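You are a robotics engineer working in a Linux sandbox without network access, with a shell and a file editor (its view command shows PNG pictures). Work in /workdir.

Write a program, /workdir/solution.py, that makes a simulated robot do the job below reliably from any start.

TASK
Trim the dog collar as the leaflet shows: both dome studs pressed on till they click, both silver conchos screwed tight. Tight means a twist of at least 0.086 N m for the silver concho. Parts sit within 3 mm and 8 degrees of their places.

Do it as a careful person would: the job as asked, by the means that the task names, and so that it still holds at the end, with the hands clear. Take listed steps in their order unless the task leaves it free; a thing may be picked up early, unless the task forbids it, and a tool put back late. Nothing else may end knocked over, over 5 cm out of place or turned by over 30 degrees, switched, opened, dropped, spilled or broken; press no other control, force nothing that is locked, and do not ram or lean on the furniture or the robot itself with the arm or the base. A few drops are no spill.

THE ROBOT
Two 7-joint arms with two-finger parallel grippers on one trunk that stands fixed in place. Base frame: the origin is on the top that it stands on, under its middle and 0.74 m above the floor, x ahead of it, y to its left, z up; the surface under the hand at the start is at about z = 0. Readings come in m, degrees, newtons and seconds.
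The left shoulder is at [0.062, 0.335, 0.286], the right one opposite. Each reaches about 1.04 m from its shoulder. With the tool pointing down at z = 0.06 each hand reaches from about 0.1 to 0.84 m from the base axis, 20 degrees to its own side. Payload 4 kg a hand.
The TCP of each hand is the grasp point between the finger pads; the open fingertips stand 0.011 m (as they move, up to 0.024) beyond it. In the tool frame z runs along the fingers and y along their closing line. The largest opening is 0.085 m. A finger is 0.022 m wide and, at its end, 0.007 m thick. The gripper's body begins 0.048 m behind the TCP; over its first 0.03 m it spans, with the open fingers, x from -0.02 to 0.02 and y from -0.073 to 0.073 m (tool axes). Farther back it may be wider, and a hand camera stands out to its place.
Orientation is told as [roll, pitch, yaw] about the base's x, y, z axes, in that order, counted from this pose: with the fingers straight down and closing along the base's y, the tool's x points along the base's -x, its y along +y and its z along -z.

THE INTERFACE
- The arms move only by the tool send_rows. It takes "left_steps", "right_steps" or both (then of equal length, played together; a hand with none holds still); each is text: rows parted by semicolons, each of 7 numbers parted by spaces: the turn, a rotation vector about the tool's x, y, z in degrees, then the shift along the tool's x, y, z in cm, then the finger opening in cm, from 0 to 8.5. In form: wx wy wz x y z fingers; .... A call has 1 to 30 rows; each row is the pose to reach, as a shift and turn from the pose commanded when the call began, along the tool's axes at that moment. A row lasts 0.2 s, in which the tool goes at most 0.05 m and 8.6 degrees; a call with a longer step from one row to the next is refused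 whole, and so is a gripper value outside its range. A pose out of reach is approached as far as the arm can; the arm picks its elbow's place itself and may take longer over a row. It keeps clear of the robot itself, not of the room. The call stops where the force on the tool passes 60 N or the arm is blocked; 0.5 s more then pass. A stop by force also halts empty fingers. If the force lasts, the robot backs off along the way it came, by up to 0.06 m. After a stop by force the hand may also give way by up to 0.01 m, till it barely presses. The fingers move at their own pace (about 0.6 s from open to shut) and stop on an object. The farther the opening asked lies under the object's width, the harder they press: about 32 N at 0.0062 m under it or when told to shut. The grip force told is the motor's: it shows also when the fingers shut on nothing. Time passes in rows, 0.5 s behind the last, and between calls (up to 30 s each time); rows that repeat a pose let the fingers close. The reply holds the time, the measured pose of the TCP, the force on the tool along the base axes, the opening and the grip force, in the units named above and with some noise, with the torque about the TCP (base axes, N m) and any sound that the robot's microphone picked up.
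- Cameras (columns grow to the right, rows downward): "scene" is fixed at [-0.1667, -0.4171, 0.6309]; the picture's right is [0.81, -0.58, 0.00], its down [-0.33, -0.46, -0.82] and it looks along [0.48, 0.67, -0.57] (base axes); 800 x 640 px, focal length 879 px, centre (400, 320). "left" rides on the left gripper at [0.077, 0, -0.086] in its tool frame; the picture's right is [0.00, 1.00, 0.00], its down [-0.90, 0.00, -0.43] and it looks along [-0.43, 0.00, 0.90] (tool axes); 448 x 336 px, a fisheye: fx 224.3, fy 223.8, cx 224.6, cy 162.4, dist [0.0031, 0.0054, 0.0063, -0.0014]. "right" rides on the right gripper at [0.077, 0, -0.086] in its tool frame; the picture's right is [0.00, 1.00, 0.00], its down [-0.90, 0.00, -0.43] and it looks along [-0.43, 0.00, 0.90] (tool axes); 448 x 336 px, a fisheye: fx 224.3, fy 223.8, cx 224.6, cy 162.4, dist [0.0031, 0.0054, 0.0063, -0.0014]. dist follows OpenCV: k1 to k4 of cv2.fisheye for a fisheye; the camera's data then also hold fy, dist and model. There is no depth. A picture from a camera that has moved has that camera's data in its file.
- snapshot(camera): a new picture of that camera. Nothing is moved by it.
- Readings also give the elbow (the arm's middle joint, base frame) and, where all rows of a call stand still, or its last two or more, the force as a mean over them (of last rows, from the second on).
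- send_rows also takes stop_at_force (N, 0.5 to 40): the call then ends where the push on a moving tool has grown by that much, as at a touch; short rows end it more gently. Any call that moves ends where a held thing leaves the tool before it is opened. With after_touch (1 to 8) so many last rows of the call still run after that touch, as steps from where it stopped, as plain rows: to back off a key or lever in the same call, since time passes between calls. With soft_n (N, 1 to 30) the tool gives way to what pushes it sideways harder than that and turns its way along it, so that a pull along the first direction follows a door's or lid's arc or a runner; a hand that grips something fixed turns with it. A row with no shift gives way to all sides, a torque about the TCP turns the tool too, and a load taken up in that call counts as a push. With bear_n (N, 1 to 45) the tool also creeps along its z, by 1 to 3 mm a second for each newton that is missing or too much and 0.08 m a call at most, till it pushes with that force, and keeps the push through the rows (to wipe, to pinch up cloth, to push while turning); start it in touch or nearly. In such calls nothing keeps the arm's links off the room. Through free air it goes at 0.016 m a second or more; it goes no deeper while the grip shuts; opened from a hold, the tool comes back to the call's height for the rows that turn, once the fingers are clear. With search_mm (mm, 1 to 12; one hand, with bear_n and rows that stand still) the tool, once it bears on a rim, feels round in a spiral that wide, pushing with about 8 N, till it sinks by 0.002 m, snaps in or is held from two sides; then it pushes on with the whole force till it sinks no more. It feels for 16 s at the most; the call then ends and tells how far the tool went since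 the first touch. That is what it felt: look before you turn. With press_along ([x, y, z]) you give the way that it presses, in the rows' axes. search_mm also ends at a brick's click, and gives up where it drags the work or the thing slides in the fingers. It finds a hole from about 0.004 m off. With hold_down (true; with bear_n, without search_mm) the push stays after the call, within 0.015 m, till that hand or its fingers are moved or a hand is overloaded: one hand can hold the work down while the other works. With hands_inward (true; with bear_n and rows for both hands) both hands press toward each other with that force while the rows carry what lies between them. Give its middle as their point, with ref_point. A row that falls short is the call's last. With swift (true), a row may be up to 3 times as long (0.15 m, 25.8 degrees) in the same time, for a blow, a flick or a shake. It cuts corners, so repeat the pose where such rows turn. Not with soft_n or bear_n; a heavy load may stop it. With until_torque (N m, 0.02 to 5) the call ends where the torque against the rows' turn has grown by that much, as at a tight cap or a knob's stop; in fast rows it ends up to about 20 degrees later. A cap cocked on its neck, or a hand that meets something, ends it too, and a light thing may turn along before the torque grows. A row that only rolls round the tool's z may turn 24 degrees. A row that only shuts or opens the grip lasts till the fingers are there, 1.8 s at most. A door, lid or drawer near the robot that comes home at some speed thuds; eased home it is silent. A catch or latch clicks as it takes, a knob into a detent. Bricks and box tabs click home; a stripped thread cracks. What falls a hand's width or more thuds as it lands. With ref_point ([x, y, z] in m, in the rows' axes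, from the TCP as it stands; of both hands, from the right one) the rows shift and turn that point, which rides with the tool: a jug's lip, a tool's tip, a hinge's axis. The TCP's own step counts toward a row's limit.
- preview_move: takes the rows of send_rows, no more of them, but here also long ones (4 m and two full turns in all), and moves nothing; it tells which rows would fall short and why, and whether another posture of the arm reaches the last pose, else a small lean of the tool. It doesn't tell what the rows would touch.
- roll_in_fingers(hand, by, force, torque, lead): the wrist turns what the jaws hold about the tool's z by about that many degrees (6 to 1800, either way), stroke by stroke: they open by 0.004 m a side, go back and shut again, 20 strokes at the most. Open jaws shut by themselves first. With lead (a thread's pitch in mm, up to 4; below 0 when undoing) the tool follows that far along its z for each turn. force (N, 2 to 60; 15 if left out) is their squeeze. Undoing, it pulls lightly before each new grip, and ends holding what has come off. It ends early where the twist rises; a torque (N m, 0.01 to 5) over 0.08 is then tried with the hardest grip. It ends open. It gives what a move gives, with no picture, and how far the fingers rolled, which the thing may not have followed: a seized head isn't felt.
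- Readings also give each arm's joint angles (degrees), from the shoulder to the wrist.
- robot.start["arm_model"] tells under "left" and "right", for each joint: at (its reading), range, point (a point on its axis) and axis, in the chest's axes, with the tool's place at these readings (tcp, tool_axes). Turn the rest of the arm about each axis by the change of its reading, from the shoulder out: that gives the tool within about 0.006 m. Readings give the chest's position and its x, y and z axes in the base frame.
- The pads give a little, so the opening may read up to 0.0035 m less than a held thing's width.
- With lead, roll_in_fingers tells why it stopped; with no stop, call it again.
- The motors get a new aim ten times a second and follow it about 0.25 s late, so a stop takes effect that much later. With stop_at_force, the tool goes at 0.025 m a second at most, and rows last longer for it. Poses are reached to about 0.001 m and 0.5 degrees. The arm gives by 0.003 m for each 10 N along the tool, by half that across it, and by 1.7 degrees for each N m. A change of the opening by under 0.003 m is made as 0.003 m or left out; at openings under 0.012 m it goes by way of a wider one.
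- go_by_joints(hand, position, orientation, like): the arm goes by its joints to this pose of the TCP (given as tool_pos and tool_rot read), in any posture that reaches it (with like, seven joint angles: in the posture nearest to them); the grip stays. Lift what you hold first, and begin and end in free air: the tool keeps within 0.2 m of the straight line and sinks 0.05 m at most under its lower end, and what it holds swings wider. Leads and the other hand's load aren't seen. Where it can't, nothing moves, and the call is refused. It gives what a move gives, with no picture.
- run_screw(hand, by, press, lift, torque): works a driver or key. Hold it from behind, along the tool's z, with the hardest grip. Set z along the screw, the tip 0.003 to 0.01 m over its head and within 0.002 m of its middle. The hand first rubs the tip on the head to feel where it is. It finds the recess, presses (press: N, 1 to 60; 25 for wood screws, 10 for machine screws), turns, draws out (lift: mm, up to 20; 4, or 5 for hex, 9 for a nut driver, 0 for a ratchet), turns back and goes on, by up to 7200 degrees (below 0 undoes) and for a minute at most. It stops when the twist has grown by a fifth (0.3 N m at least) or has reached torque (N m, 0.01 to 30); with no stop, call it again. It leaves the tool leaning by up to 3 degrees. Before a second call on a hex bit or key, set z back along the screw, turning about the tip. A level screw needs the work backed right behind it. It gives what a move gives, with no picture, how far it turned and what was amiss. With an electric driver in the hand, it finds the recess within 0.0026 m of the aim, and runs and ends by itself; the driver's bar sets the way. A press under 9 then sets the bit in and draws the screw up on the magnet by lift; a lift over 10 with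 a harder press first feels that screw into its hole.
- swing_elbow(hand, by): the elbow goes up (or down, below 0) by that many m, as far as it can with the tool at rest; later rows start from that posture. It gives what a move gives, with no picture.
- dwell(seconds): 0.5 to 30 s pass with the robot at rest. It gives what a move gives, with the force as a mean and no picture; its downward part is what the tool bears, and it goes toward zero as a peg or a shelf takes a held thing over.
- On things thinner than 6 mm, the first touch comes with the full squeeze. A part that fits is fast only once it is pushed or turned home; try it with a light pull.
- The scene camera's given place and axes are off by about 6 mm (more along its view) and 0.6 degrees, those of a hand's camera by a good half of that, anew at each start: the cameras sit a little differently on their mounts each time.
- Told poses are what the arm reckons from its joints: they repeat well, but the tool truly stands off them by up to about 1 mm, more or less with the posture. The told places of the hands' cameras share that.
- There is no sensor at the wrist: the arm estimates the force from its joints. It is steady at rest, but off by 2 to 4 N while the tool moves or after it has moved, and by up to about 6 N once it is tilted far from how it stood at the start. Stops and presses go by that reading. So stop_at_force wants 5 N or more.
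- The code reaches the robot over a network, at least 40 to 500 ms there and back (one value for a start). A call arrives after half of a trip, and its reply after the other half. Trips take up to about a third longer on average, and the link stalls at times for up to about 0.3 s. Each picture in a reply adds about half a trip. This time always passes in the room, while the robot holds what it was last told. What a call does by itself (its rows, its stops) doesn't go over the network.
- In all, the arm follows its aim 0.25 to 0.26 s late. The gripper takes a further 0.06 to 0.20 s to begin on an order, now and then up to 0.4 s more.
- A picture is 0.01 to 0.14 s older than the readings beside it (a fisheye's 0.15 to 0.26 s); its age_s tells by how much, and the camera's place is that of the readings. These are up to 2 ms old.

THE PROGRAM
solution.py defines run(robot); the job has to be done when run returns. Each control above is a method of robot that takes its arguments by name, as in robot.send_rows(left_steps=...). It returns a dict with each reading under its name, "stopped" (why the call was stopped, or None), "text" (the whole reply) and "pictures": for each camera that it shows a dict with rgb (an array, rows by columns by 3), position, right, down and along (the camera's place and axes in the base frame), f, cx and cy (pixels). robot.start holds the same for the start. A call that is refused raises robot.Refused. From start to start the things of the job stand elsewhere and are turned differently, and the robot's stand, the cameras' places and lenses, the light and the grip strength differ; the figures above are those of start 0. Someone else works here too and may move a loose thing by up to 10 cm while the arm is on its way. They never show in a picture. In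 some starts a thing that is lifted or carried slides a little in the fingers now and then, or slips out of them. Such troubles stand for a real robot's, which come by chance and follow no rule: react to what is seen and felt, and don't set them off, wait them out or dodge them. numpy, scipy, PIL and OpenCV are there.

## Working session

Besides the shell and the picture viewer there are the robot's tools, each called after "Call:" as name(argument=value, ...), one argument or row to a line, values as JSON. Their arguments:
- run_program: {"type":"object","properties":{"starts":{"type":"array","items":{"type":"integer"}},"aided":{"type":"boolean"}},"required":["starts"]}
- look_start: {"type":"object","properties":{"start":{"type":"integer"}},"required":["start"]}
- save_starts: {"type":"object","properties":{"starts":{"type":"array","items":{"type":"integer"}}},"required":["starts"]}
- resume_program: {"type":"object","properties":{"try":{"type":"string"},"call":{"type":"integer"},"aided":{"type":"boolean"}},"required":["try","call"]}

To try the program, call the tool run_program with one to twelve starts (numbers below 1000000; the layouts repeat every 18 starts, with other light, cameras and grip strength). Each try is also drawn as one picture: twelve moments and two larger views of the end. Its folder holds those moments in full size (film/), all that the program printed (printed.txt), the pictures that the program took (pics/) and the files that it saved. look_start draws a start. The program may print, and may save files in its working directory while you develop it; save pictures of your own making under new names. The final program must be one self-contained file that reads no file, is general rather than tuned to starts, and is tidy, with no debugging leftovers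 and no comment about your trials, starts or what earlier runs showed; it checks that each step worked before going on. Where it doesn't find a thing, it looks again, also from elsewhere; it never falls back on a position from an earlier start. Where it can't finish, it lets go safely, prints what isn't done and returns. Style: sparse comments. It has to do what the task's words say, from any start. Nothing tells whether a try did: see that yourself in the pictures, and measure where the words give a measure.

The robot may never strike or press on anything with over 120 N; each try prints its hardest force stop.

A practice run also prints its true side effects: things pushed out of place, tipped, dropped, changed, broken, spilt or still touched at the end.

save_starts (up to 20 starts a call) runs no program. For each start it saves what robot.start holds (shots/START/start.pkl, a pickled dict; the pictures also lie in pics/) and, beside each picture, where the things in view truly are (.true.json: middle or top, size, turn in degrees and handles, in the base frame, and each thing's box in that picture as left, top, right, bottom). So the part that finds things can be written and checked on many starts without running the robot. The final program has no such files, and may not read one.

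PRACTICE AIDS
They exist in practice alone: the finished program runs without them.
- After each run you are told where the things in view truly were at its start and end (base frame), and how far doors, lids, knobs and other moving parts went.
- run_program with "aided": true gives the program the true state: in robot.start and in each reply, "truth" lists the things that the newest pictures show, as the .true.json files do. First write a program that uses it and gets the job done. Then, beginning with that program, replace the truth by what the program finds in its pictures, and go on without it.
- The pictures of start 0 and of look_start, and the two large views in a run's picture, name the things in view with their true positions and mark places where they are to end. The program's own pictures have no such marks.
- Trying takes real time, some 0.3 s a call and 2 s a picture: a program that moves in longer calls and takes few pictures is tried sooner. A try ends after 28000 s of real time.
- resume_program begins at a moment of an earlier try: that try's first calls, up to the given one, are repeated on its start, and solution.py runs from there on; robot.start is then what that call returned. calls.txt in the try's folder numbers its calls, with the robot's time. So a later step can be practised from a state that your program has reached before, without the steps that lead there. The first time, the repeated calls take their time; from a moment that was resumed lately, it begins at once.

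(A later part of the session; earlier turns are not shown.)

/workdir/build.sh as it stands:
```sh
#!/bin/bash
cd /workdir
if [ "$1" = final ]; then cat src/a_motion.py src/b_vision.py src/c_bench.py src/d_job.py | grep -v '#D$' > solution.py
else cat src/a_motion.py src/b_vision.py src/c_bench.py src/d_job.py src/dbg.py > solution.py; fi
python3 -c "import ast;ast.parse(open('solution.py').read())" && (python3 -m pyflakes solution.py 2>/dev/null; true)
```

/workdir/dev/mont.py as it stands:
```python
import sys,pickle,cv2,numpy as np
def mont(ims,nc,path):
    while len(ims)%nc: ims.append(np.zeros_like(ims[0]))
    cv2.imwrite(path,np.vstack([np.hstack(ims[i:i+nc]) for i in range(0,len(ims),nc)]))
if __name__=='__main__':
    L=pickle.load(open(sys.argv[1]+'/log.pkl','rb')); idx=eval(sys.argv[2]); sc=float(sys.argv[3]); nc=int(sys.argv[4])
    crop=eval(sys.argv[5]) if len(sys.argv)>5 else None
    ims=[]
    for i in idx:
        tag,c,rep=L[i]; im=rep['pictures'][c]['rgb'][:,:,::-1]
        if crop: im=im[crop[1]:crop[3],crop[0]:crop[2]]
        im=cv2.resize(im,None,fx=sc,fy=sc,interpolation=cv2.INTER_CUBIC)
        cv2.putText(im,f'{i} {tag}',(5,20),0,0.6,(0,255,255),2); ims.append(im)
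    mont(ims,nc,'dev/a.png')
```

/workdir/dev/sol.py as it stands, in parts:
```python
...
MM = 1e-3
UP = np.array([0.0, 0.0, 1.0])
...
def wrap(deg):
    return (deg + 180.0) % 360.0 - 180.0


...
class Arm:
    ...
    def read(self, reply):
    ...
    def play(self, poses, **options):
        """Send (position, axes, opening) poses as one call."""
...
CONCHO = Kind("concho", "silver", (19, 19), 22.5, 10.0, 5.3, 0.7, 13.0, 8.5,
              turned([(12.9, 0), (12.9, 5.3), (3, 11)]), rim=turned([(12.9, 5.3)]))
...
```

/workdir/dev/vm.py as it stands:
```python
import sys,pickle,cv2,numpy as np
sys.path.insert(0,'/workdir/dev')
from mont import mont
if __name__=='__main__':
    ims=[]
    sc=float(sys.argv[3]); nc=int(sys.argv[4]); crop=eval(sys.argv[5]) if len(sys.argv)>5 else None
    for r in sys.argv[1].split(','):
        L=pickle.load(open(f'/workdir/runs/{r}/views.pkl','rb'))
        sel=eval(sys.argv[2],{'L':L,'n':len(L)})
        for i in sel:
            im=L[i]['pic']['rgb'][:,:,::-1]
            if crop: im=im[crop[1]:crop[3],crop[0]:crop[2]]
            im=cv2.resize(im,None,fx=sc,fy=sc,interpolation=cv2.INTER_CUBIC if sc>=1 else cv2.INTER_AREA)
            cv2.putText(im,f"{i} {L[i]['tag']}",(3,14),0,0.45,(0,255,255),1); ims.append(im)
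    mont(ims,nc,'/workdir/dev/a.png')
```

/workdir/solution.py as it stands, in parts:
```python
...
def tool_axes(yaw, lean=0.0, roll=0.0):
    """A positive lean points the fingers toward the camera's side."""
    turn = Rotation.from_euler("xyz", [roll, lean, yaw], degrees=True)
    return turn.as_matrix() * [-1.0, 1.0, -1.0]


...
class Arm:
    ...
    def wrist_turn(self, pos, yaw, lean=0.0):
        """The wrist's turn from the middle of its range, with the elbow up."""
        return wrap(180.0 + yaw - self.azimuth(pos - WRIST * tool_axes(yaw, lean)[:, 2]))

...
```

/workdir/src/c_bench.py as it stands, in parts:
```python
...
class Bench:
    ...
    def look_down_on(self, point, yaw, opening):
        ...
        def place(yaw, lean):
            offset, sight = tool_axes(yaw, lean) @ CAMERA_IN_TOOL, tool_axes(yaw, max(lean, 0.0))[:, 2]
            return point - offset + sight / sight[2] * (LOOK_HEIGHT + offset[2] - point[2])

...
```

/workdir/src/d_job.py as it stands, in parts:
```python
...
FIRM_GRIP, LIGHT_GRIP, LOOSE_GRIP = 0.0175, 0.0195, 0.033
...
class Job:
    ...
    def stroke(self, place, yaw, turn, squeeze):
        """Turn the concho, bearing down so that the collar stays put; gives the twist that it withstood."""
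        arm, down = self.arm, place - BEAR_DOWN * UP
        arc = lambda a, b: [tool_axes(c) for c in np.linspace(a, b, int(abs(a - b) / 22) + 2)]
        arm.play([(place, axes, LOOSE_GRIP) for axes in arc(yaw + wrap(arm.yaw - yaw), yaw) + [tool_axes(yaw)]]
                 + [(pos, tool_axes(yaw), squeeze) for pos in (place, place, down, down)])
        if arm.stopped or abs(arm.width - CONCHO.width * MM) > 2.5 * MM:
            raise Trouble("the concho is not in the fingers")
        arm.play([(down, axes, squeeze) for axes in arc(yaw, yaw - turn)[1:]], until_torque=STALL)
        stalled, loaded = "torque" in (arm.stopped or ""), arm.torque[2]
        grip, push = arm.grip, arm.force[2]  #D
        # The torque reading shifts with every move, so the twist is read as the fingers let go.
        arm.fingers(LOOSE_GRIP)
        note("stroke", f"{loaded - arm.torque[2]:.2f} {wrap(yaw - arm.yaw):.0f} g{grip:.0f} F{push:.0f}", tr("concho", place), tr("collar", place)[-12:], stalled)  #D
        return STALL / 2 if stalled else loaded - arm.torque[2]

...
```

```bash
cd /workdir && sed -n 1,45p runs/050_start325/notes.txt | cut -c1-170 | grep -v ' place '; python3 dev/vm.py 050_start325 "[10,11]" 1.4 2; python3 - <<'E'
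p='/workdir/src/d_job.py'; s=open(p).read()
old=s[s.index('        arm.play([(place, axes, LOOSE_GRIP) for axes in arc'):s.index('        if arm.stopped or abs(arm.width - CONCHO.width')]
s=s.replace(old,'''        back = arc(yaw + wrap(arm.yaw - yaw), yaw)
        arm.play([(place + MM * UP, axes, LOOSE_GRIP) for axes in back[:1] + back] + [(place, back[-1], LOOSE_GRIP)]
                 + [(pos, back[-1], squeeze) for pos in (place, place, down, down)])
''')
open(p,'w').write(s)
E
```

```text
#8 v1 t15 survey 0.49 [182.0 364.0 0 -90.5] 0.51 [256.0 288.0 0 -90.5]
#12 v1 t28 bench [123.0 150.0 0] -0.50
#26 v8 t53 ends [0.5, 0.85]
#26 v8 t53 mount [0.6 -0.61 -7.96] [-0.51 0.47 -0.06] 0.13 [179.9 345.2 -0 90.0] [256.8 294.1 0 -90.2] [0.74 0.28 0.23 0.28]
#26 v8 t53 shift [12.5 -65.0 0] 0.0030 0.0090
#28 v9 t59 unmoved 0.91 [0.28 -0 0.29 -0.06]
#33 v9 t68 slid [192.3 280.7 0 90.0] 0.0031 TRUE[0.7 -6.7 -1] y90 tilt0
#36 v10 t73 part plate 0.0094 [0.36] [191.3 277.7 4.6 72.0] [-1 -3 0 -18.0]
#36 v10 t73 aim 0.0000 0.98 {'strap': 0.92, ('post', -27.0): 1.0, ('post', 27.0): 1.0} [-0.4 -1.37 0 -0.02]
#39 v11 t80 part plate 0.79 [0.76] [256.5 298.6 17.0 -90.2] [-0.31 7 0 -0.01]
#39 v11 t80 TROUBLE the plate is not on its peg
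#47 v13 t98 survey 0.61 [192.0 306.0 0 -90.0] 0.51 [256.0 294.0 0 -90.0]
#61 v20 t126 ends [0.49, 0.89]
#61 v20 t126 mount [0.6 -0.61 -7.96] [-0.51 0.47 -0.06] 0.15 [192.1 280.0 0 90.0] [256.8 294.1 0 -90.2] [1.64 0.4 0.37 0.94]
#63 v21 t132 part plate 0.0085 [0.37] [188.7 272.5 4.6 71.6] [-3.32 -7.5 0 -18.4]
#63 v21 t132 aim 0.0000 0.98 {'strap': 0.91, ('post', -27.0): 1.0, ('post', 27.0): 1.0} [-0.26 -0.52 0 0.1]
#71 v25 t146 lies [(0.478, 0, 0), (0.478, 5, 7), (0.465, 5, 165), (0.465, 5, 165), (0.462, 5, 195)]
#71 v25 t146 study plate 4 0.99 0.48 [256.4 291.1 17.0 -90.2] 0 0 TRUE[0.58 -1.13 17.0] y-90 tilt0
#72 v25 t151 detour -0.0135
#78 v26 t167 part plate 0.79 [1.0] [256.3 290.7 17.0 -90.2] [-0.14 -0.43 0 0.02]
#81 v27 t170 hover 89.79 0.0000 22.00 0.0000 False 1.00 [0.27 0.43]
#87 v27 t180 grip [0.14 -0.09 21.8] 0.0220 39.10 [-0.09 0.1 0.1]
#92 v28 t189 over 0.90 1.19 TRUE[0.48 0.28 0.1] y90 tilt1
#92 v28 t189 unmoved 0.94 [0.23 0 -0.11 -0.12]
#96 v28 t197 probe plate [-0.05 -0.1] depth 0.60 [-0.1 -1.1 3.6] []
#103 v28 t211 probe plate [-1.35 0.2] depth 2.90 [-0.1 -1.4 -0.7] []
#109 v29 t221 part plate 0.99 [1.0] [191.4 279.4 4.6 89.9] [-0.44 -0.1 0 -0.15]
#109 v29 t221 aim 0.0000 0.98 {'strap': 0.92, ('plate', 0.0): 1.0} [-0.22 -0.15 0 0.08]
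#112 v29 t228 home plate 0.0794
#113 v29 t231 FITTED plate 0.0000 TRUE[0.43 -1.32 5] y90 tilt0
#115 v30 t232 part stud 0.75 [0.65] [196.3 309.5 7.4 90.2] [4.76 3.19 0 0]
```

View /workdir/dev/a.png

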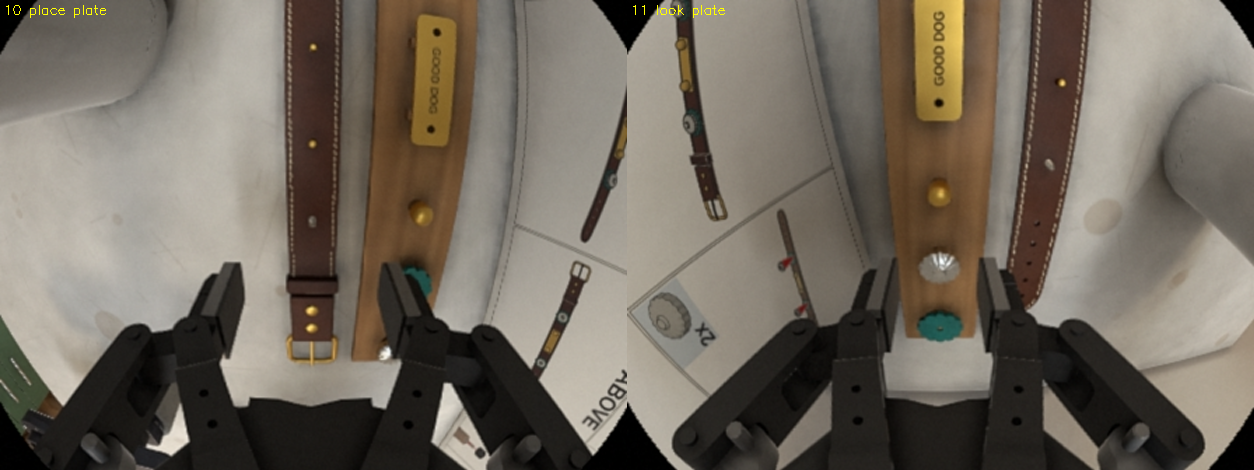

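```bash
cd /workdir && python3 - <<'E'
p='/workdir/src/c_bench.py'; s=open(p).read()
assert 'tool_axes(yaw, max(lean, 0.0))[:, 2]' in s
s=s.replace('tool_axes(yaw, max(lean, 0.0))[:, 2]','tool_axes(yaw, lean)[:, 2]')
open(p,'w').write(s)
E
./build.sh final && grep -n 'note(\|\.tag\|truth\|open(\|pickle\|#D' solution.py; awk 'length>120{print FNR": "length}' solution.py; md5sum solution.py; cp solution.py final_v2.py; grep -n -A14 'def stroke' solution.py
```

```text
6c1b649b5d0168ffcec196207f8e90c7  solution.py
1262:    def stroke(self, place, yaw, turn, squeeze):
1263-        """Turn the concho, bearing down so that the collar stays put; gives the twist that it withstood."""
1264-        arm, down = self.arm, place - BEAR_DOWN * UP
1265-        arc = lambda a, b: [tool_axes(c) for c in np.linspace(a, b, int(abs(a - b) / 22) + 2)]
1266-        back = arc(yaw + wrap(arm.yaw - yaw), yaw)
1267-        arm.play([(place + MM * UP, axes, LOOSE_GRIP) for axes in back[:1] + back] + [(place, back[-1], LOOSE_GRIP)]
1268-                 + [(pos, back[-1], squeeze) for pos in (place, place, down, down)])
1269-        if arm.stopped or abs(arm.width - CONCHO.width * MM) > 2.5 * MM:
1270-            raise Trouble("the concho is not in the fingers")
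1271-        arm.play([(down, axes, squeeze) for axes in arc(yaw, yaw - turn)[1:]], until_torque=STALL)
1272-        stalled, loaded = "torque" in (arm.stopped or ""), arm.torque[2]
1273-        # The torque reading shifts with every move, so the twist is read as the fingers let go.
1274-        arm.fingers(LOOSE_GRIP)
1275-        return STALL / 2 if stalled else loaded - arm.torque[2]
1276-
```

Call:
run_program(
  starts=[336,337,338,339,412,341,342,397,344,345,346,347],
)

```text
start 336: the program ran to its end; ended at 833 s after 450 calls; force stops 0; side effects: none; picture: runs/051_start336/film.png
truly, at the start (base frame, m): dog collar middle [0.19, 0.097, 0.006], turned -79.0 degrees; brass plate middle [0.332, 0.11, 0.018], turned -93.0 degrees; leather rosette middle [0.341, 0.305, 0.019], turned -93.0 degrees; leather rosette middle [0.325, -0.023, 0.019], turned -93.0 degrees; silver concho middle [0.338, 0.24, 0.022], turned 87.0 degrees; dome stud middle [0.336, 0.187, 0.022], turned 87.0 degrees; silver concho middle [0.322, -0.085, 0.022], turned 87.0 degrees; dome stud middle [0.328, 0.033, 0.022], turned 87.0 degrees; collar leaflet middle [0.501, -0.006, 0.133], turned -94.0 degrees; peg board middle [0.332, 0.113, 0.01], turned -93.0 degrees; leather ring middle [0.23, -0.24, 0.006], turned -90.0 degrees; maul head middle [0.32, -0.295, 0.031], turned -90.0 degrees; leather ring middle [0.16, -0.24, 0.006], turned -90.0 degrees
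truly, at the end (base frame, m): dog collar middle [0.195, 0.099, 0.006], turned -81.0 degrees; brass plate middle [0.195, 0.096, 0.006], turned -81.0 degrees; leather rosette middle [0.185, 0.171, 0.006], turned -85.0 degrees; leather rosette middle [0.207, 0.021, 0.006], turned -80.0 degrees; silver concho middle [0.184, 0.171, 0.014], turned -173.0 degrees; dome stud middle [0.192, 0.123, 0.013], turned 120.0 degrees; silver concho middle [0.207, 0.021, 0.014], turned -171.0 degrees; dome stud middle [0.2, 0.069, 0.013], turned 98.0 degrees; peg board middle [0.332, 0.113, 0.01], turned -93.0 degrees; collar leaflet middle [0.501, -0.006, 0.133], turned -94.0 degrees
The collar is trimmed.

start 337: the program ran to its end; ended at 922 s after 510 calls; force stops 0; side effects: none; picture: runs/051_start337/film.png
truly, at the start (base frame, m): dog collar middle [0.293, 0.111, 0.006], turned 82.0 degrees; brass plate middle [0.412, 0.088, 0.018], turned -88.0 degrees; leather rosette middle [0.406, 0.283, 0.019], turned -88.0 degrees; leather rosette middle [0.416, -0.045, 0.019], turned -88.0 degrees; silver concho middle [0.408, 0.218, 0.022], turned 92.0 degrees; dome stud middle [0.41, 0.165, 0.022], turned 92.0 degrees; silver concho middle [0.418, -0.107, 0.022], turned 92.0 degrees; dome stud middle [0.415, 0.011, 0.022], turned 92.0 degrees; collar leaflet middle [0.584, 0.08, 0.133], turned -91.0 degrees; peg board middle [0.412, 0.09, 0.01], turned -88.0 degrees; leather ring middle [0.33, -0.24, 0.006], turned -90.0 degrees; maul head middle [0.42, -0.295, 0.031], turned -90.0 degrees; leather ring middle [0.26, -0.24, 0.006], turned -90.0 degrees; leather ring middle [0.33, -0.31, 0.006], turned -90.0 degrees
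truly, at the end (base frame, m): dog collar middle [0.289, 0.113, 0.006], turned 83.0 degrees; brass plate middle [0.289, 0.117, 0.006], turned 83.0 degrees; leather rosette middle [0.298, 0.192, 0.006], turned -96.0 degrees; leather rosette middle [0.279, 0.041, 0.006], turned -97.0 degrees; silver concho middle [0.298, 0.192, 0.014], turned -180.0 degrees; dome stud middle [0.292, 0.144, 0.013], turned 82.0 degrees; silver concho middle [0.28, 0.041, 0.014], turned -161.0 degrees; dome stud middle [0.286, 0.09, 0.013], turned 82.0 degrees; peg board middle [0.41, 0.09, 0.01], turned -89.0 degrees; collar leaflet middle [0.584, 0.08, 0.133], turned -91.0 degrees; leather ring middle [0.26, -0.24, 0.006], turned -90.0 degrees; leather ring middle [0.33, -0.24, 0.006], turned -90.0 degrees; leather ring middle [0.26, -0.31, 0.006], turned -90.0 degrees; maul head middle [0.42, -0.295, 0.031], turned -90.0 degrees
Looking again: stopped in row 5 (right hand): the held thing left the tool; the commanded pose is now the measured one
Looking again: the right arm fell short (stopped in row 5 (right hand): the held thing left the tool; the commanded pose is now the measured one)
The collar is trimmed.

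start 338: the program ran to its end; ended at 848 s after 428 calls; force stops 0; side effects: none; picture: runs/051_start338/film.png
truly, at the start (base frame, m): dog collar middle [0.291, 0.026, 0.006], turned -82.0 degrees; brass plate middle [0.409, 0.089, 0.018], turned -87.0 degrees; leather rosette middle [0.398, 0.283, 0.019], turned -87.0 degrees; leather rosette middle [0.416, -0.044, 0.019], turned -87.0 degrees; silver concho middle [0.402, 0.219, 0.022], turned 93.0 degrees; dome stud middle [0.405, 0.166, 0.022], turned 93.0 degrees; silver concho middle [0.42, -0.106, 0.022], turned 93.0 degrees; dome stud middle [0.413, 0.012, 0.022], turned 93.0 degrees; peg board middle [0.409, 0.091, 0.01], turned -87.0 degrees; collar leaflet middle [0.582, 0.145, 0.133], turned -95.0 degrees; leather ring middle [0.33, -0.24, 0.006], turned -90.0 degrees; leather ring middle [0.26, -0.24, 0.006], turned -90.0 degrees; maul head middle [0.42, -0.295, 0.031], turned -90.0 degrees; leather ring middle [0.33, -0.31, 0.006], turned -90.0 degrees; leather ring middle [0.26, -0.31, 0.006], turned -90.0 degrees
truly, at the end (base frame, m): dog collar middle [0.295, 0.03, 0.006], turned -82.0 degrees; brass plate middle [0.296, 0.026, 0.006], turned -82.0 degrees; leather rosette middle [0.286, 0.101, 0.006], turned -83.0 degrees; leather rosette middle [0.306, -0.049, 0.006], turned -81.0 degrees; silver concho middle [0.286, 0.102, 0.014], turned -172.0 degrees; dome stud middle [0.292, 0.053, 0.013], turned 97.0 degrees; silver concho middle [0.306, -0.049, 0.014], turned -172.0 degrees; dome stud middle [0.299, -0.001, 0.013], turned 98.0 degrees; peg board middle [0.409, 0.091, 0.01], turned -87.0 degrees; collar leaflet middle [0.582, 0.145, 0.133],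 turned -95.0 degrees; leather ring middle [0.26, -0.24, 0.006], turned -90.0 degrees; leather ring middle [0.33, -0.24, 0.006], turned -90.0 degrees
The collar is trimmed.

start 339: the program ran to its end; ended at 729 s after 405 calls; force stops 0; side effects: none; picture: runs/051_start339/film.png
truly, at the start (base frame, m): dog collar middle [0.264, 0.201, 0.006], turned 92.0 degrees; brass plate middle [0.371, 0.099, 0.018], turned -97.0 degrees; leather rosette middle [0.394, 0.293, 0.019], turned -97.0 degrees; leather rosette middle [0.355, -0.033, 0.019], turned -97.0 degrees; silver concho middle [0.386, 0.228, 0.022], turned 83.0 degrees; dome stud middle [0.38, 0.176, 0.022], turned 83.0 degrees; silver concho middle [0.348, -0.095, 0.022], turned 83.0 degrees; dome stud middle [0.362, 0.023, 0.022], turned 83.0 degrees; peg board middle [0.371, 0.102, 0.01], turned -97.0 degrees; collar leaflet middle [0.587, 0.189, 0.133], turned -95.0 degrees; leather ring middle [0.33, -0.24, 0.006], turned -90.0 degrees; leather ring middle [0.26, -0.24, 0.006], turned -90.0 degrees; maul head middle [0.42, -0.295, 0.031], turned -90.0 degrees
truly, at the end (base frame, m): dog collar middle [0.265, 0.204, 0.006], turned 88.0 degrees; brass plate middle [0.265, 0.208, 0.006], turned 88.0 degrees; leather rosette middle [0.268, 0.283, 0.006], turned -92.0 degrees; leather rosette middle [0.263, 0.131, 0.006], turned -92.0 degrees; silver concho middle [0.267, 0.283, 0.014], turned -177.0 degrees; dome stud middle [0.266, 0.234, 0.013], turned 89.0 degrees; silver concho middle [0.263, 0.132, 0.014], turned 176.0 degrees; dome stud middle [0.264, 0.181, 0.013], turned 89.0 degrees; peg board middle [0.37, 0.102, 0.01], turned -97.0 degrees; collar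 leaflet middle [0.587, 0.189, 0.133], turned -95.0 degrees; leather ring middle [0.26, -0.24, 0.006], turned -90.0 degrees; leather ring middle [0.33, -0.24, 0.006], turned -90.0 degrees
The collar is trimmed.

start 412: the program ran to its end; ended at 746 s after 415 calls; force stops 0; side effects: none; picture: runs/051_start412/film.png
truly, at the start (base frame, m): dog collar middle [0.206, 0.396, 0.006], turned -82.0 degrees; brass plate middle [0.352, 0.265, 0.018], turned -87.0 degrees; leather rosette middle [0.34, 0.46, 0.019], turned -87.0 degrees; leather rosette middle [0.359, 0.132, 0.019], turned -87.0 degrees; silver concho middle [0.344, 0.395, 0.022], turned 93.0 degrees; dome stud middle [0.347, 0.342, 0.022], turned 93.0 degrees; silver concho middle [0.363, 0.071, 0.022], turned 93.0 degrees; dome stud middle [0.356, 0.188, 0.022], turned 93.0 degrees; collar leaflet middle [0.521, 0.203, 0.133], turned -88.0 degrees; maul head middle [0.32, -0.095, 0.031], turned -90.0 degrees; leather ring middle [0.23, -0.04, 0.006], turned -90.0 degrees; leather ring middle [0.23, -0.11, 0.006], turned -90.0 degrees; peg board middle [0.351, 0.268, 0.01], turned -87.0 degrees; leather ring middle [0.16, -0.04, 0.006], turned -90.0 degrees; maul leaflet middle [0.519, -0.25, 0.133], turned -90.0 degrees; leather ring middle [0.16, -0.11, 0.006], turned -90.0 degrees
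truly, at the end (base frame, m): dog collar middle [0.223, 0.271, 0.006], turned -83.0 degrees; brass plate middle [0.224, 0.268, 0.006], turned -83.0 degrees; leather rosette middle [0.214, 0.344, 0.006], turned -83.0 degrees; leather rosette middle [0.232, 0.192, 0.006], turned -83.0 degrees; silver concho middle [0.214, 0.343, 0.014], turned -167.0 degrees; dome stud middle [0.22, 0.295, 0.013], turned 96.0 degrees; silver concho middle [0.232, 0.193, 0.014], turned -174.0 degrees; dome stud middle [0.226, 0.241, 0.013], turned 96.0 degrees; peg board middle [0.352, 0.268, 0.01], turned -87.0 degrees; collar leaflet middle [0.521, 0.203, 0.133], turned -88.0 degrees; leather ring middle [0.23, -0.04, 0.006], turned -90.0 degrees; leather ring middle [0.16, -0.04, 0.006], turned -90.0 degrees
The collar is trimmed.

start 341: the program ran to its end; ended at 1113 s after 557 calls; force stops 0; side effects: none; picture: runs/051_start341/film.png
truly, at the start (base frame, m): dog collar middle [0.247, 0.101, 0.006], turned -106.0 degrees; brass plate middle [0.383, 0.031, 0.018], turned -92.0 degrees; leather rosette middle [0.39, 0.226, 0.019], turned -92.0 degrees; leather rosette middle [0.378, -0.102, 0.019], turned -92.0 degrees; silver concho middle [0.387, 0.161, 0.022], turned 88.0 degrees; dome stud middle [0.386, 0.108, 0.022], turned 88.0 degrees; silver concho middle [0.376, -0.164, 0.022], turned 88.0 degrees; dome stud middle [0.38, -0.046, 0.022], turned 88.0 degrees; collar leaflet middle [0.578, 0.029, 0.133], turned -86.0 degrees; peg board middle [0.383, 0.034, 0.01], turned -92.0 degrees; maul head middle [0.42, -0.295, 0.031], turned -90.0 degrees; leather ring middle [0.33, -0.24, 0.006], turned -90.0 degrees; leather ring middle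 [0.26, -0.24, 0.006], turned -90.0 degrees; leather ring middle [0.33, -0.31, 0.006], turned -90.0 degrees; leather ring middle [0.26, -0.31, 0.006], turned -90.0 degrees
truly, at the end (base frame, m): dog collar middle [0.256, 0.104, 0.006], turned -106.0 degrees; brass plate middle [0.255, 0.1, 0.006], turned -106.0 degrees; leather rosette middle [0.277, 0.173, 0.006], turned -107.0 degrees; leather rosette middle [0.233, 0.028, 0.006], turned -104.0 degrees; silver concho middle [0.276, 0.173, 0.014], turned 161.0 degrees; dome stud middle [0.263, 0.126, 0.013], turned 73.0 degrees; silver concho middle [0.234, 0.027, 0.014], turned 165.0 degrees; dome stud middle [0.247, 0.075, 0.013], turned 73.0 degrees; peg board middle [0.384, 0.034, 0.01], turned -92.0 degrees; collar leaflet middle [0.578, 0.029, 0.133], turned -86.0 degrees
Looking again: the pictures do not agree
Looking again: the pictures do not agree
Looking again: the pictures do not agree
Looking again: the plate is not on its peg
The collar is trimmed.

start 342: the program ran to its end; ended at 907 s after 498 calls; force stops 0; side effects: none; picture: runs/051_start342/film.png
truly, at the start (base frame, m): dog collar middle [0.193, 0.177, 0.006], turned 99.0 degrees; brass plate middle [0.385, 0.069, 0.018], turned -91.0 degrees; leather rosette middle [0.388, 0.264, 0.019], turned -91.0 degrees; leather rosette middle [0.383, -0.064, 0.019], turned -91.0 degrees; silver concho middle [0.387, 0.199, 0.022], turned 89.0 degrees; dome stud middle [0.386, 0.146, 0.022], turned 89.0 degrees; silver concho middle [0.382, -0.126, 0.022], turned 89.0 degrees; dome stud middle [0.383, -0.008, 0.022], turned 89.0 degrees; collar leaflet middle [0.571, 0.16, 0.133], turned -90.0 degrees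; peg board middle [0.385, 0.071, 0.01], turned -91.0 degrees; leather ring middle [0.33, -0.24, 0.006], turned -90.0 degrees; maul head middle [0.42, -0.295, 0.031], turned -90.0 degrees; leather ring middle [0.26, -0.24, 0.006], turned -90.0 degrees; leather ring middle [0.33, -0.31, 0.006], turned -90.0 degrees; leather ring middle [0.26, -0.31, 0.006], turned -90.0 degrees
truly, at the end (base frame, m): dog collar middle [0.183, 0.178, 0.006], turned 98.0 degrees; brass plate middle [0.183, 0.182, 0.006], turned 98.0 degrees; leather rosette middle [0.172, 0.257, 0.006], turned -82.0 degrees; leather rosette middle [0.194, 0.106, 0.006], turned -82.0 degrees; silver concho middle [0.172, 0.257, 0.014], turned -172.0 degrees; dome stud middle [0.179, 0.208, 0.013], turned 98.0 degrees; silver concho middle [0.193, 0.106, 0.014], turned -172.0 degrees; dome stud middle [0.187, 0.155, 0.013], turned 98.0 degrees; peg board middle [0.385, 0.071, 0.01], turned -91.0 degrees; collar leaflet middle [0.571, 0.16, 0.133], turned -90.0 degrees; leather ring middle [0.26, -0.24, 0.006], turned -90.0 degrees; leather ring middle [0.33, -0.24, 0.006], turned -90.0 degrees
Looking again: the right arm fell short (stopped in row 5 (right hand): the held thing left the tool; the commanded pose is now the measured one)
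Looking again: the collar is not as it was
The collar is trimmed.

start 397: the program ran to its end; ended at 767 s after 426 calls; force stops 0; side effects: none; picture: runs/051_start397/film.png
truly, at the start (base frame, m): dog collar middle [0.18, 0.339, 0.006], turned 90.0 degrees; brass plate middle [0.257, 0.29, 0.018], turned -90.0 degrees; leather rosette middle [0.257, 0.485, 0.019], turned -90.0 degrees; leather rosette middle [0.256, 0.157, 0.019], turned -90.0 degrees; silver concho middle [0.257, 0.42, 0.022], turned 90.0 degrees; dome stud middle [0.257, 0.367, 0.022], turned 90.0 degrees; silver concho middle [0.256, 0.095, 0.022], turned 90.0 degrees; dome stud middle [0.256, 0.213, 0.022], turned 90.0 degrees; collar leaflet middle [0.421, 0.263, 0.133], turned -84.0 degrees; maul head middle [0.27, -0.095, 0.031], turned -90.0 degrees; leather ring middle [0.18, -0.04, 0.006], turned -90.0 degrees; leather ring middle [0.18, -0.11, 0.006], turned -90.0 degrees; peg board middle [0.257, 0.293, 0.01], turned -90.0 degrees; maul leaflet middle [0.469, -0.25, 0.133], turned -90.0 degrees; leather ring middle [0.11, -0.04, 0.006], turned -90.0 degrees; leather ring middle [0.11, -0.11, 0.006], turned -90.0 degrees
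truly, at the end (base frame, m): dog collar middle [0.197, 0.218, 0.006], turned 86.0 degrees; brass plate middle [0.197, 0.222, 0.006], turned 86.0 degrees; leather rosette middle [0.202, 0.297, 0.006], turned -91.0 degrees; leather rosette middle [0.192, 0.146, 0.006], turned -95.0 degrees; silver concho middle [0.202, 0.298, 0.014], turned 177.0 degrees; dome stud middle [0.199, 0.249, 0.013], turned 85.0 degrees; silver concho middle [0.192, 0.146, 0.014], turned -180.0 degrees; dome stud middle [0.195, 0.195, 0.013], turned 85.0 degrees; peg board middle [0.257, 0.293, 0.01], turned -90.0 degrees; leather ring middle [0.18, -0.04, 0.006], turned -90.0 degrees; collar leaflet middle [0.421, 0.263, 0.133], turned -84.0 degrees; leather ring middle [0.11, -0.04, 0.006], turned -90.0 degrees; maul head middle [0.27, -0.095, 0.031], turned -90.0 degrees; leather ring middle [0.18, -0.11, 0.006], turned -90.0 degrees; leather ring middle [0.11, -0.11, 0.006], turned -90.0 degrees
The collar is trimmed.

start 344: the program ran to its end; ended at 790 s after 399 calls; force stops 0; side effects: none; picture: runs/051_start344/film.png
truly, at the start (base frame, m): dog collar middle [0.192, 0.2, 0.006], turned 92.0 degrees; brass plate middle [0.305, 0.078, 0.018], turned -90.0 degrees; leather rosette middle [0.305, 0.273, 0.019], turned -90.0 degrees; leather rosette middle [0.305, -0.055, 0.019], turned -90.0 degrees; silver concho middle [0.305, 0.208, 0.022], turned 90.0 degrees; dome stud middle [0.305, 0.155, 0.022], turned 90.0 degrees; silver concho middle [0.305, -0.117, 0.022], turned 90.0 degrees; dome stud middle [0.305, 0.001, 0.022], turned 90.0 degrees; collar leaflet middle [0.462, 0.093, 0.133], turned -92.0 degrees; peg board middle [0.305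, 0.08, 0.01], turned -90.0 degrees; maul head middle [0.32, -0.295, 0.031], turned -90.0 degrees; leather ring middle [0.23, -0.24, 0.006], turned -90.0 degrees
truly, at the end (base frame, m): dog collar middle [0.199, 0.203, 0.006], turned 90.0 degrees; brass plate middle [0.199, 0.207, 0.006], turned 90.0 degrees; leather rosette middle [0.2, 0.282, 0.006], turned -90.0 degrees; leather rosette middle [0.199, 0.131, 0.006], turned -91.0 degrees; silver concho middle [0.2, 0.283, 0.014], turned 177.0 degrees; dome stud middle [0.199, 0.234, 0.013], turned 89.0 degrees; silver concho middle [0.199, 0.131, 0.014], turned 178.0 degrees; dome stud middle [0.199, 0.18, 0.013], turned 89.0 degrees; peg board middle [0.305, 0.08, 0.01], turned -90.0 degrees; collar leaflet middle [0.462, 0.093, 0.133], turned -92.0 degrees; leather ring middle [0.23, -0.24, 0.006], turned -90.0 degrees; leather ring middle [0.16, -0.24, 0.006], turned -90.0 degrees
The collar is trimmed.

start 345: the program ran to its end; ended at 842 s after 409 calls; force stops 0; side effects: none; picture: runs/051_start345/film.png
truly, at the start (base frame, m): dog collar middle [0.229, 0.06, 0.006], turned -83.0 degrees; brass plate middle [0.406, 0.159, 0.018], turned -84.0 degrees; leather rosette middle [0.385, 0.353, 0.019], turned -84.0 degrees; leather rosette middle [0.421, 0.027, 0.019], turned -84.0 degrees; silver concho middle [0.392, 0.289, 0.022], turned 96.0 degrees; dome stud middle [0.398, 0.236, 0.022], turned 96.0 degrees; silver concho middle [0.428, -0.034, 0.022], turned 96.0 degrees; dome stud middle [0.415, 0.083, 0.022], turned 96.0 degrees; collar leaflet middle [0.602, 0.078, 0.133], turned -91.0 degrees; peg board middle [0.406, 0.162, 0.01], turned -84.0 degrees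; leather ring middle [0.33, -0.24, 0.006], turned -90.0 degrees; leather ring middle [0.26, -0.24, 0.006], turned -90.0 degrees; maul head middle [0.42, -0.295, 0.031], turned -90.0 degrees
truly, at the end (base frame, m): dog collar middle [0.226, 0.068, 0.006], turned -86.0 degrees; brass plate middle [0.227, 0.064, 0.006], turned -86.0 degrees; leather rosette middle [0.222, 0.14, 0.006], turned -86.0 degrees; leather rosette middle [0.233, -0.012, 0.006], turned -85.0 degrees; silver concho middle [0.221, 0.14, 0.014], turned -175.0 degrees; dome stud middle [0.225, 0.091, 0.013], turned 94.0 degrees; silver concho middle [0.233, -0.012, 0.014], turned -179.0 degrees; dome stud middle [0.229, 0.037, 0.013], turned 94.0 degrees; peg board middle [0.406, 0.162, 0.01], turned -84.0 degrees; collar leaflet middle [0.602, 0.078, 0.133], turned -91.0 degrees; leather ring middle [0.26, -0.24, 0.006], turned -90.0 degrees; leather ring middle [0.33, -0.24, 0.006], turned -90.0 degrees
The collar is trimmed.

start 346: the program ran to its end; ended at 905 s after 508 calls; force stops 0; side effects: none; picture: runs/051_start346/film.png
truly, at the start (base frame, m): dog collar middle [0.221, 0.136, 0.006], turned 104.0 degrees; brass plate middle [0.405, 0.047, 0.018], turned -87.0 degrees; leather rosette middle [0.393, 0.242, 0.019], turned -87.0 degrees; leather rosette middle [0.413, -0.085, 0.019], turned -87.0 degrees; silver concho middle [0.397, 0.177, 0.022], turned 93.0 degrees; dome stud middle [0.4, 0.124, 0.022], turned 93.0 degrees; silver concho middle [0.417, -0.147, 0.022], turned 93.0 degrees; dome stud middle [0.41, -0.029, 0.022], turned 93.0 degrees; collar leaflet middle [0.602, 0.026, 0.133], turned -98.0 degrees; peg board middle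 [0.405, 0.05, 0.01], turned -87.0 degrees; maul head middle [0.42, -0.295, 0.031], turned -90.0 degrees; leather ring middle [0.33, -0.24, 0.006], turned -90.0 degrees; leather ring middle [0.26, -0.24, 0.006], turned -90.0 degrees; leather ring middle [0.33, -0.31, 0.006], turned -90.0 degrees; leather ring middle [0.26, -0.31, 0.006], turned -90.0 degrees
truly, at the end (base frame, m): dog collar middle [0.227, 0.14, 0.006], turned 98.0 degrees; brass plate middle [0.227, 0.143, 0.006], turned 98.0 degrees; leather rosette middle [0.217, 0.219, 0.006], turned -82.0 degrees; leather rosette middle [0.237, 0.067, 0.006], turned -82.0 degrees; silver concho middle [0.217, 0.218, 0.014], turned -173.0 degrees; dome stud middle [0.223, 0.17, 0.013], turned 80.0 degrees; silver concho middle [0.237, 0.068, 0.014], turned -174.0 degrees; dome stud middle [0.231, 0.116, 0.013], turned 97.0 degrees; peg board middle [0.405, 0.05, 0.01], turned -87.0 degrees; leather ring middle [0.26, -0.24, 0.006], turned -90.0 degrees; leather ring middle [0.33, -0.24, 0.006], turned -90.0 degrees; collar leaflet middle [0.602, 0.026, 0.133], turned -98.0 degrees; leather ring middle [0.33, -0.31, 0.006], turned -90.0 degrees; maul head middle [0.42, -0.295, 0.031], turned -90.0 degrees
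Looking again: the right arm fell short (stopped in row 11 (right hand): the held thing left the tool; the commanded pose is now the measured one)
Looking again: the right arm fell short (stopped in row 3 (right hand): the held thing left the tool; the commanded pose is now the measured one)
The collar is trimmed.

start 347: the program ran to its end; ended at 790 s after 402 calls; force stops 0; side effects: none; picture: runs/051_start347/film.png
truly, at the start (base frame, m): dog collar middle [0.255, 0.13, 0.006], turned -96.0 degrees; brass plate middle [0.371, 0.086, 0.018], turned -90.0 degrees; leather rosette middle [0.372, 0.281, 0.019], turned -90.0 degrees; leather rosette middle [0.371, -0.047, 0.019], turned -90.0 degrees; silver concho middle [0.372, 0.216, 0.022], turned 90.0 degrees; dome stud middle [0.371, 0.163, 0.022], turned 90.0 degrees; silver concho middle [0.371, -0.109, 0.022], turned 90.0 degrees; dome stud middle [0.371, 0.009, 0.022], turned 90.0 degrees; collar leaflet middle [0.558, 0.023, 0.133], turned -88.0 degrees; peg board middle [0.371, 0.088, 0.01], turned -90.0 degrees; leather ring middle [0.33, -0.24, 0.006], turned -90.0 degrees; leather ring middle [0.26, -0.24, 0.006], turned -90.0 degrees; maul head middle [0.42, -0.295, 0.031], turned -90.0 degrees; leather ring middle [0.33, -0.31, 0.006], turned -90.0 degrees; leather ring middle [0.26, -0.31, 0.006], turned -90.0 degrees
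truly, at the end (base frame, m): dog collar middle [0.256, 0.132, 0.006], turned -97.0 degrees; brass plate middle [0.256, 0.129, 0.006], turned -97.0 degrees; leather rosette middle [0.266, 0.204, 0.006], turned -97.0 degrees; leather rosette middle [0.247, 0.053, 0.006], turned -97.0 degrees; silver concho middle [0.265, 0.204, 0.014], turned 178.0 degrees; dome stud middle [0.259, 0.155, 0.013], turned 83.0 degrees; silver concho middle [0.246, 0.053, 0.014], turned 172.0 degrees; dome stud middle [0.252, 0.102, 0.013], turned 82.0 degrees; peg board middle [0.371, 0.088, 0.01], turned -90.0 degrees; collar leaflet middle [0.558, 0.023, 0.133], turned -88.0 degrees
The collar is trimmed.
```

```bash
cd /workdir && md5sum solution.py final_v2.py && wc -l solution.py && ls runs | tail -20 && ls runs/051_start341
```

```text
6c1b649b5d0168ffcec196207f8e90c7  solution.py
6c1b649b5d0168ffcec196207f8e90c7  final_v2.py
1392 solution.py
048_start379
048_start394
049_start325
050_start317
050_start325
050_start326
050_start340
050_start379
051_start336
051_start337
051_start338
051_start339
051_start341
051_start342
051_start344
051_start345
051_start346
051_start347
051_start397
051_start412
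calls.txt
film
film.png
pics
printed.txt
solution.py
```

```bash
cd /workdir && cat runs/051_start341/printed.txt; echo ----; cat runs/051_start337/printed.txt
```

```text
Looking again: the pictures do not agree
Looking again: the pictures do not agree
Looking again: the pictures do not agree
Looking again: the plate is not on its peg
The collar is trimmed.
----
Looking again: stopped in row 5 (right hand): the held thing left the tool; the commanded pose is now the measured one
Looking again: the right arm fell short (stopped in row 5 (right hand): the held thing left the tool; the commanded pose is now the measured one)
The collar is trimmed.
```

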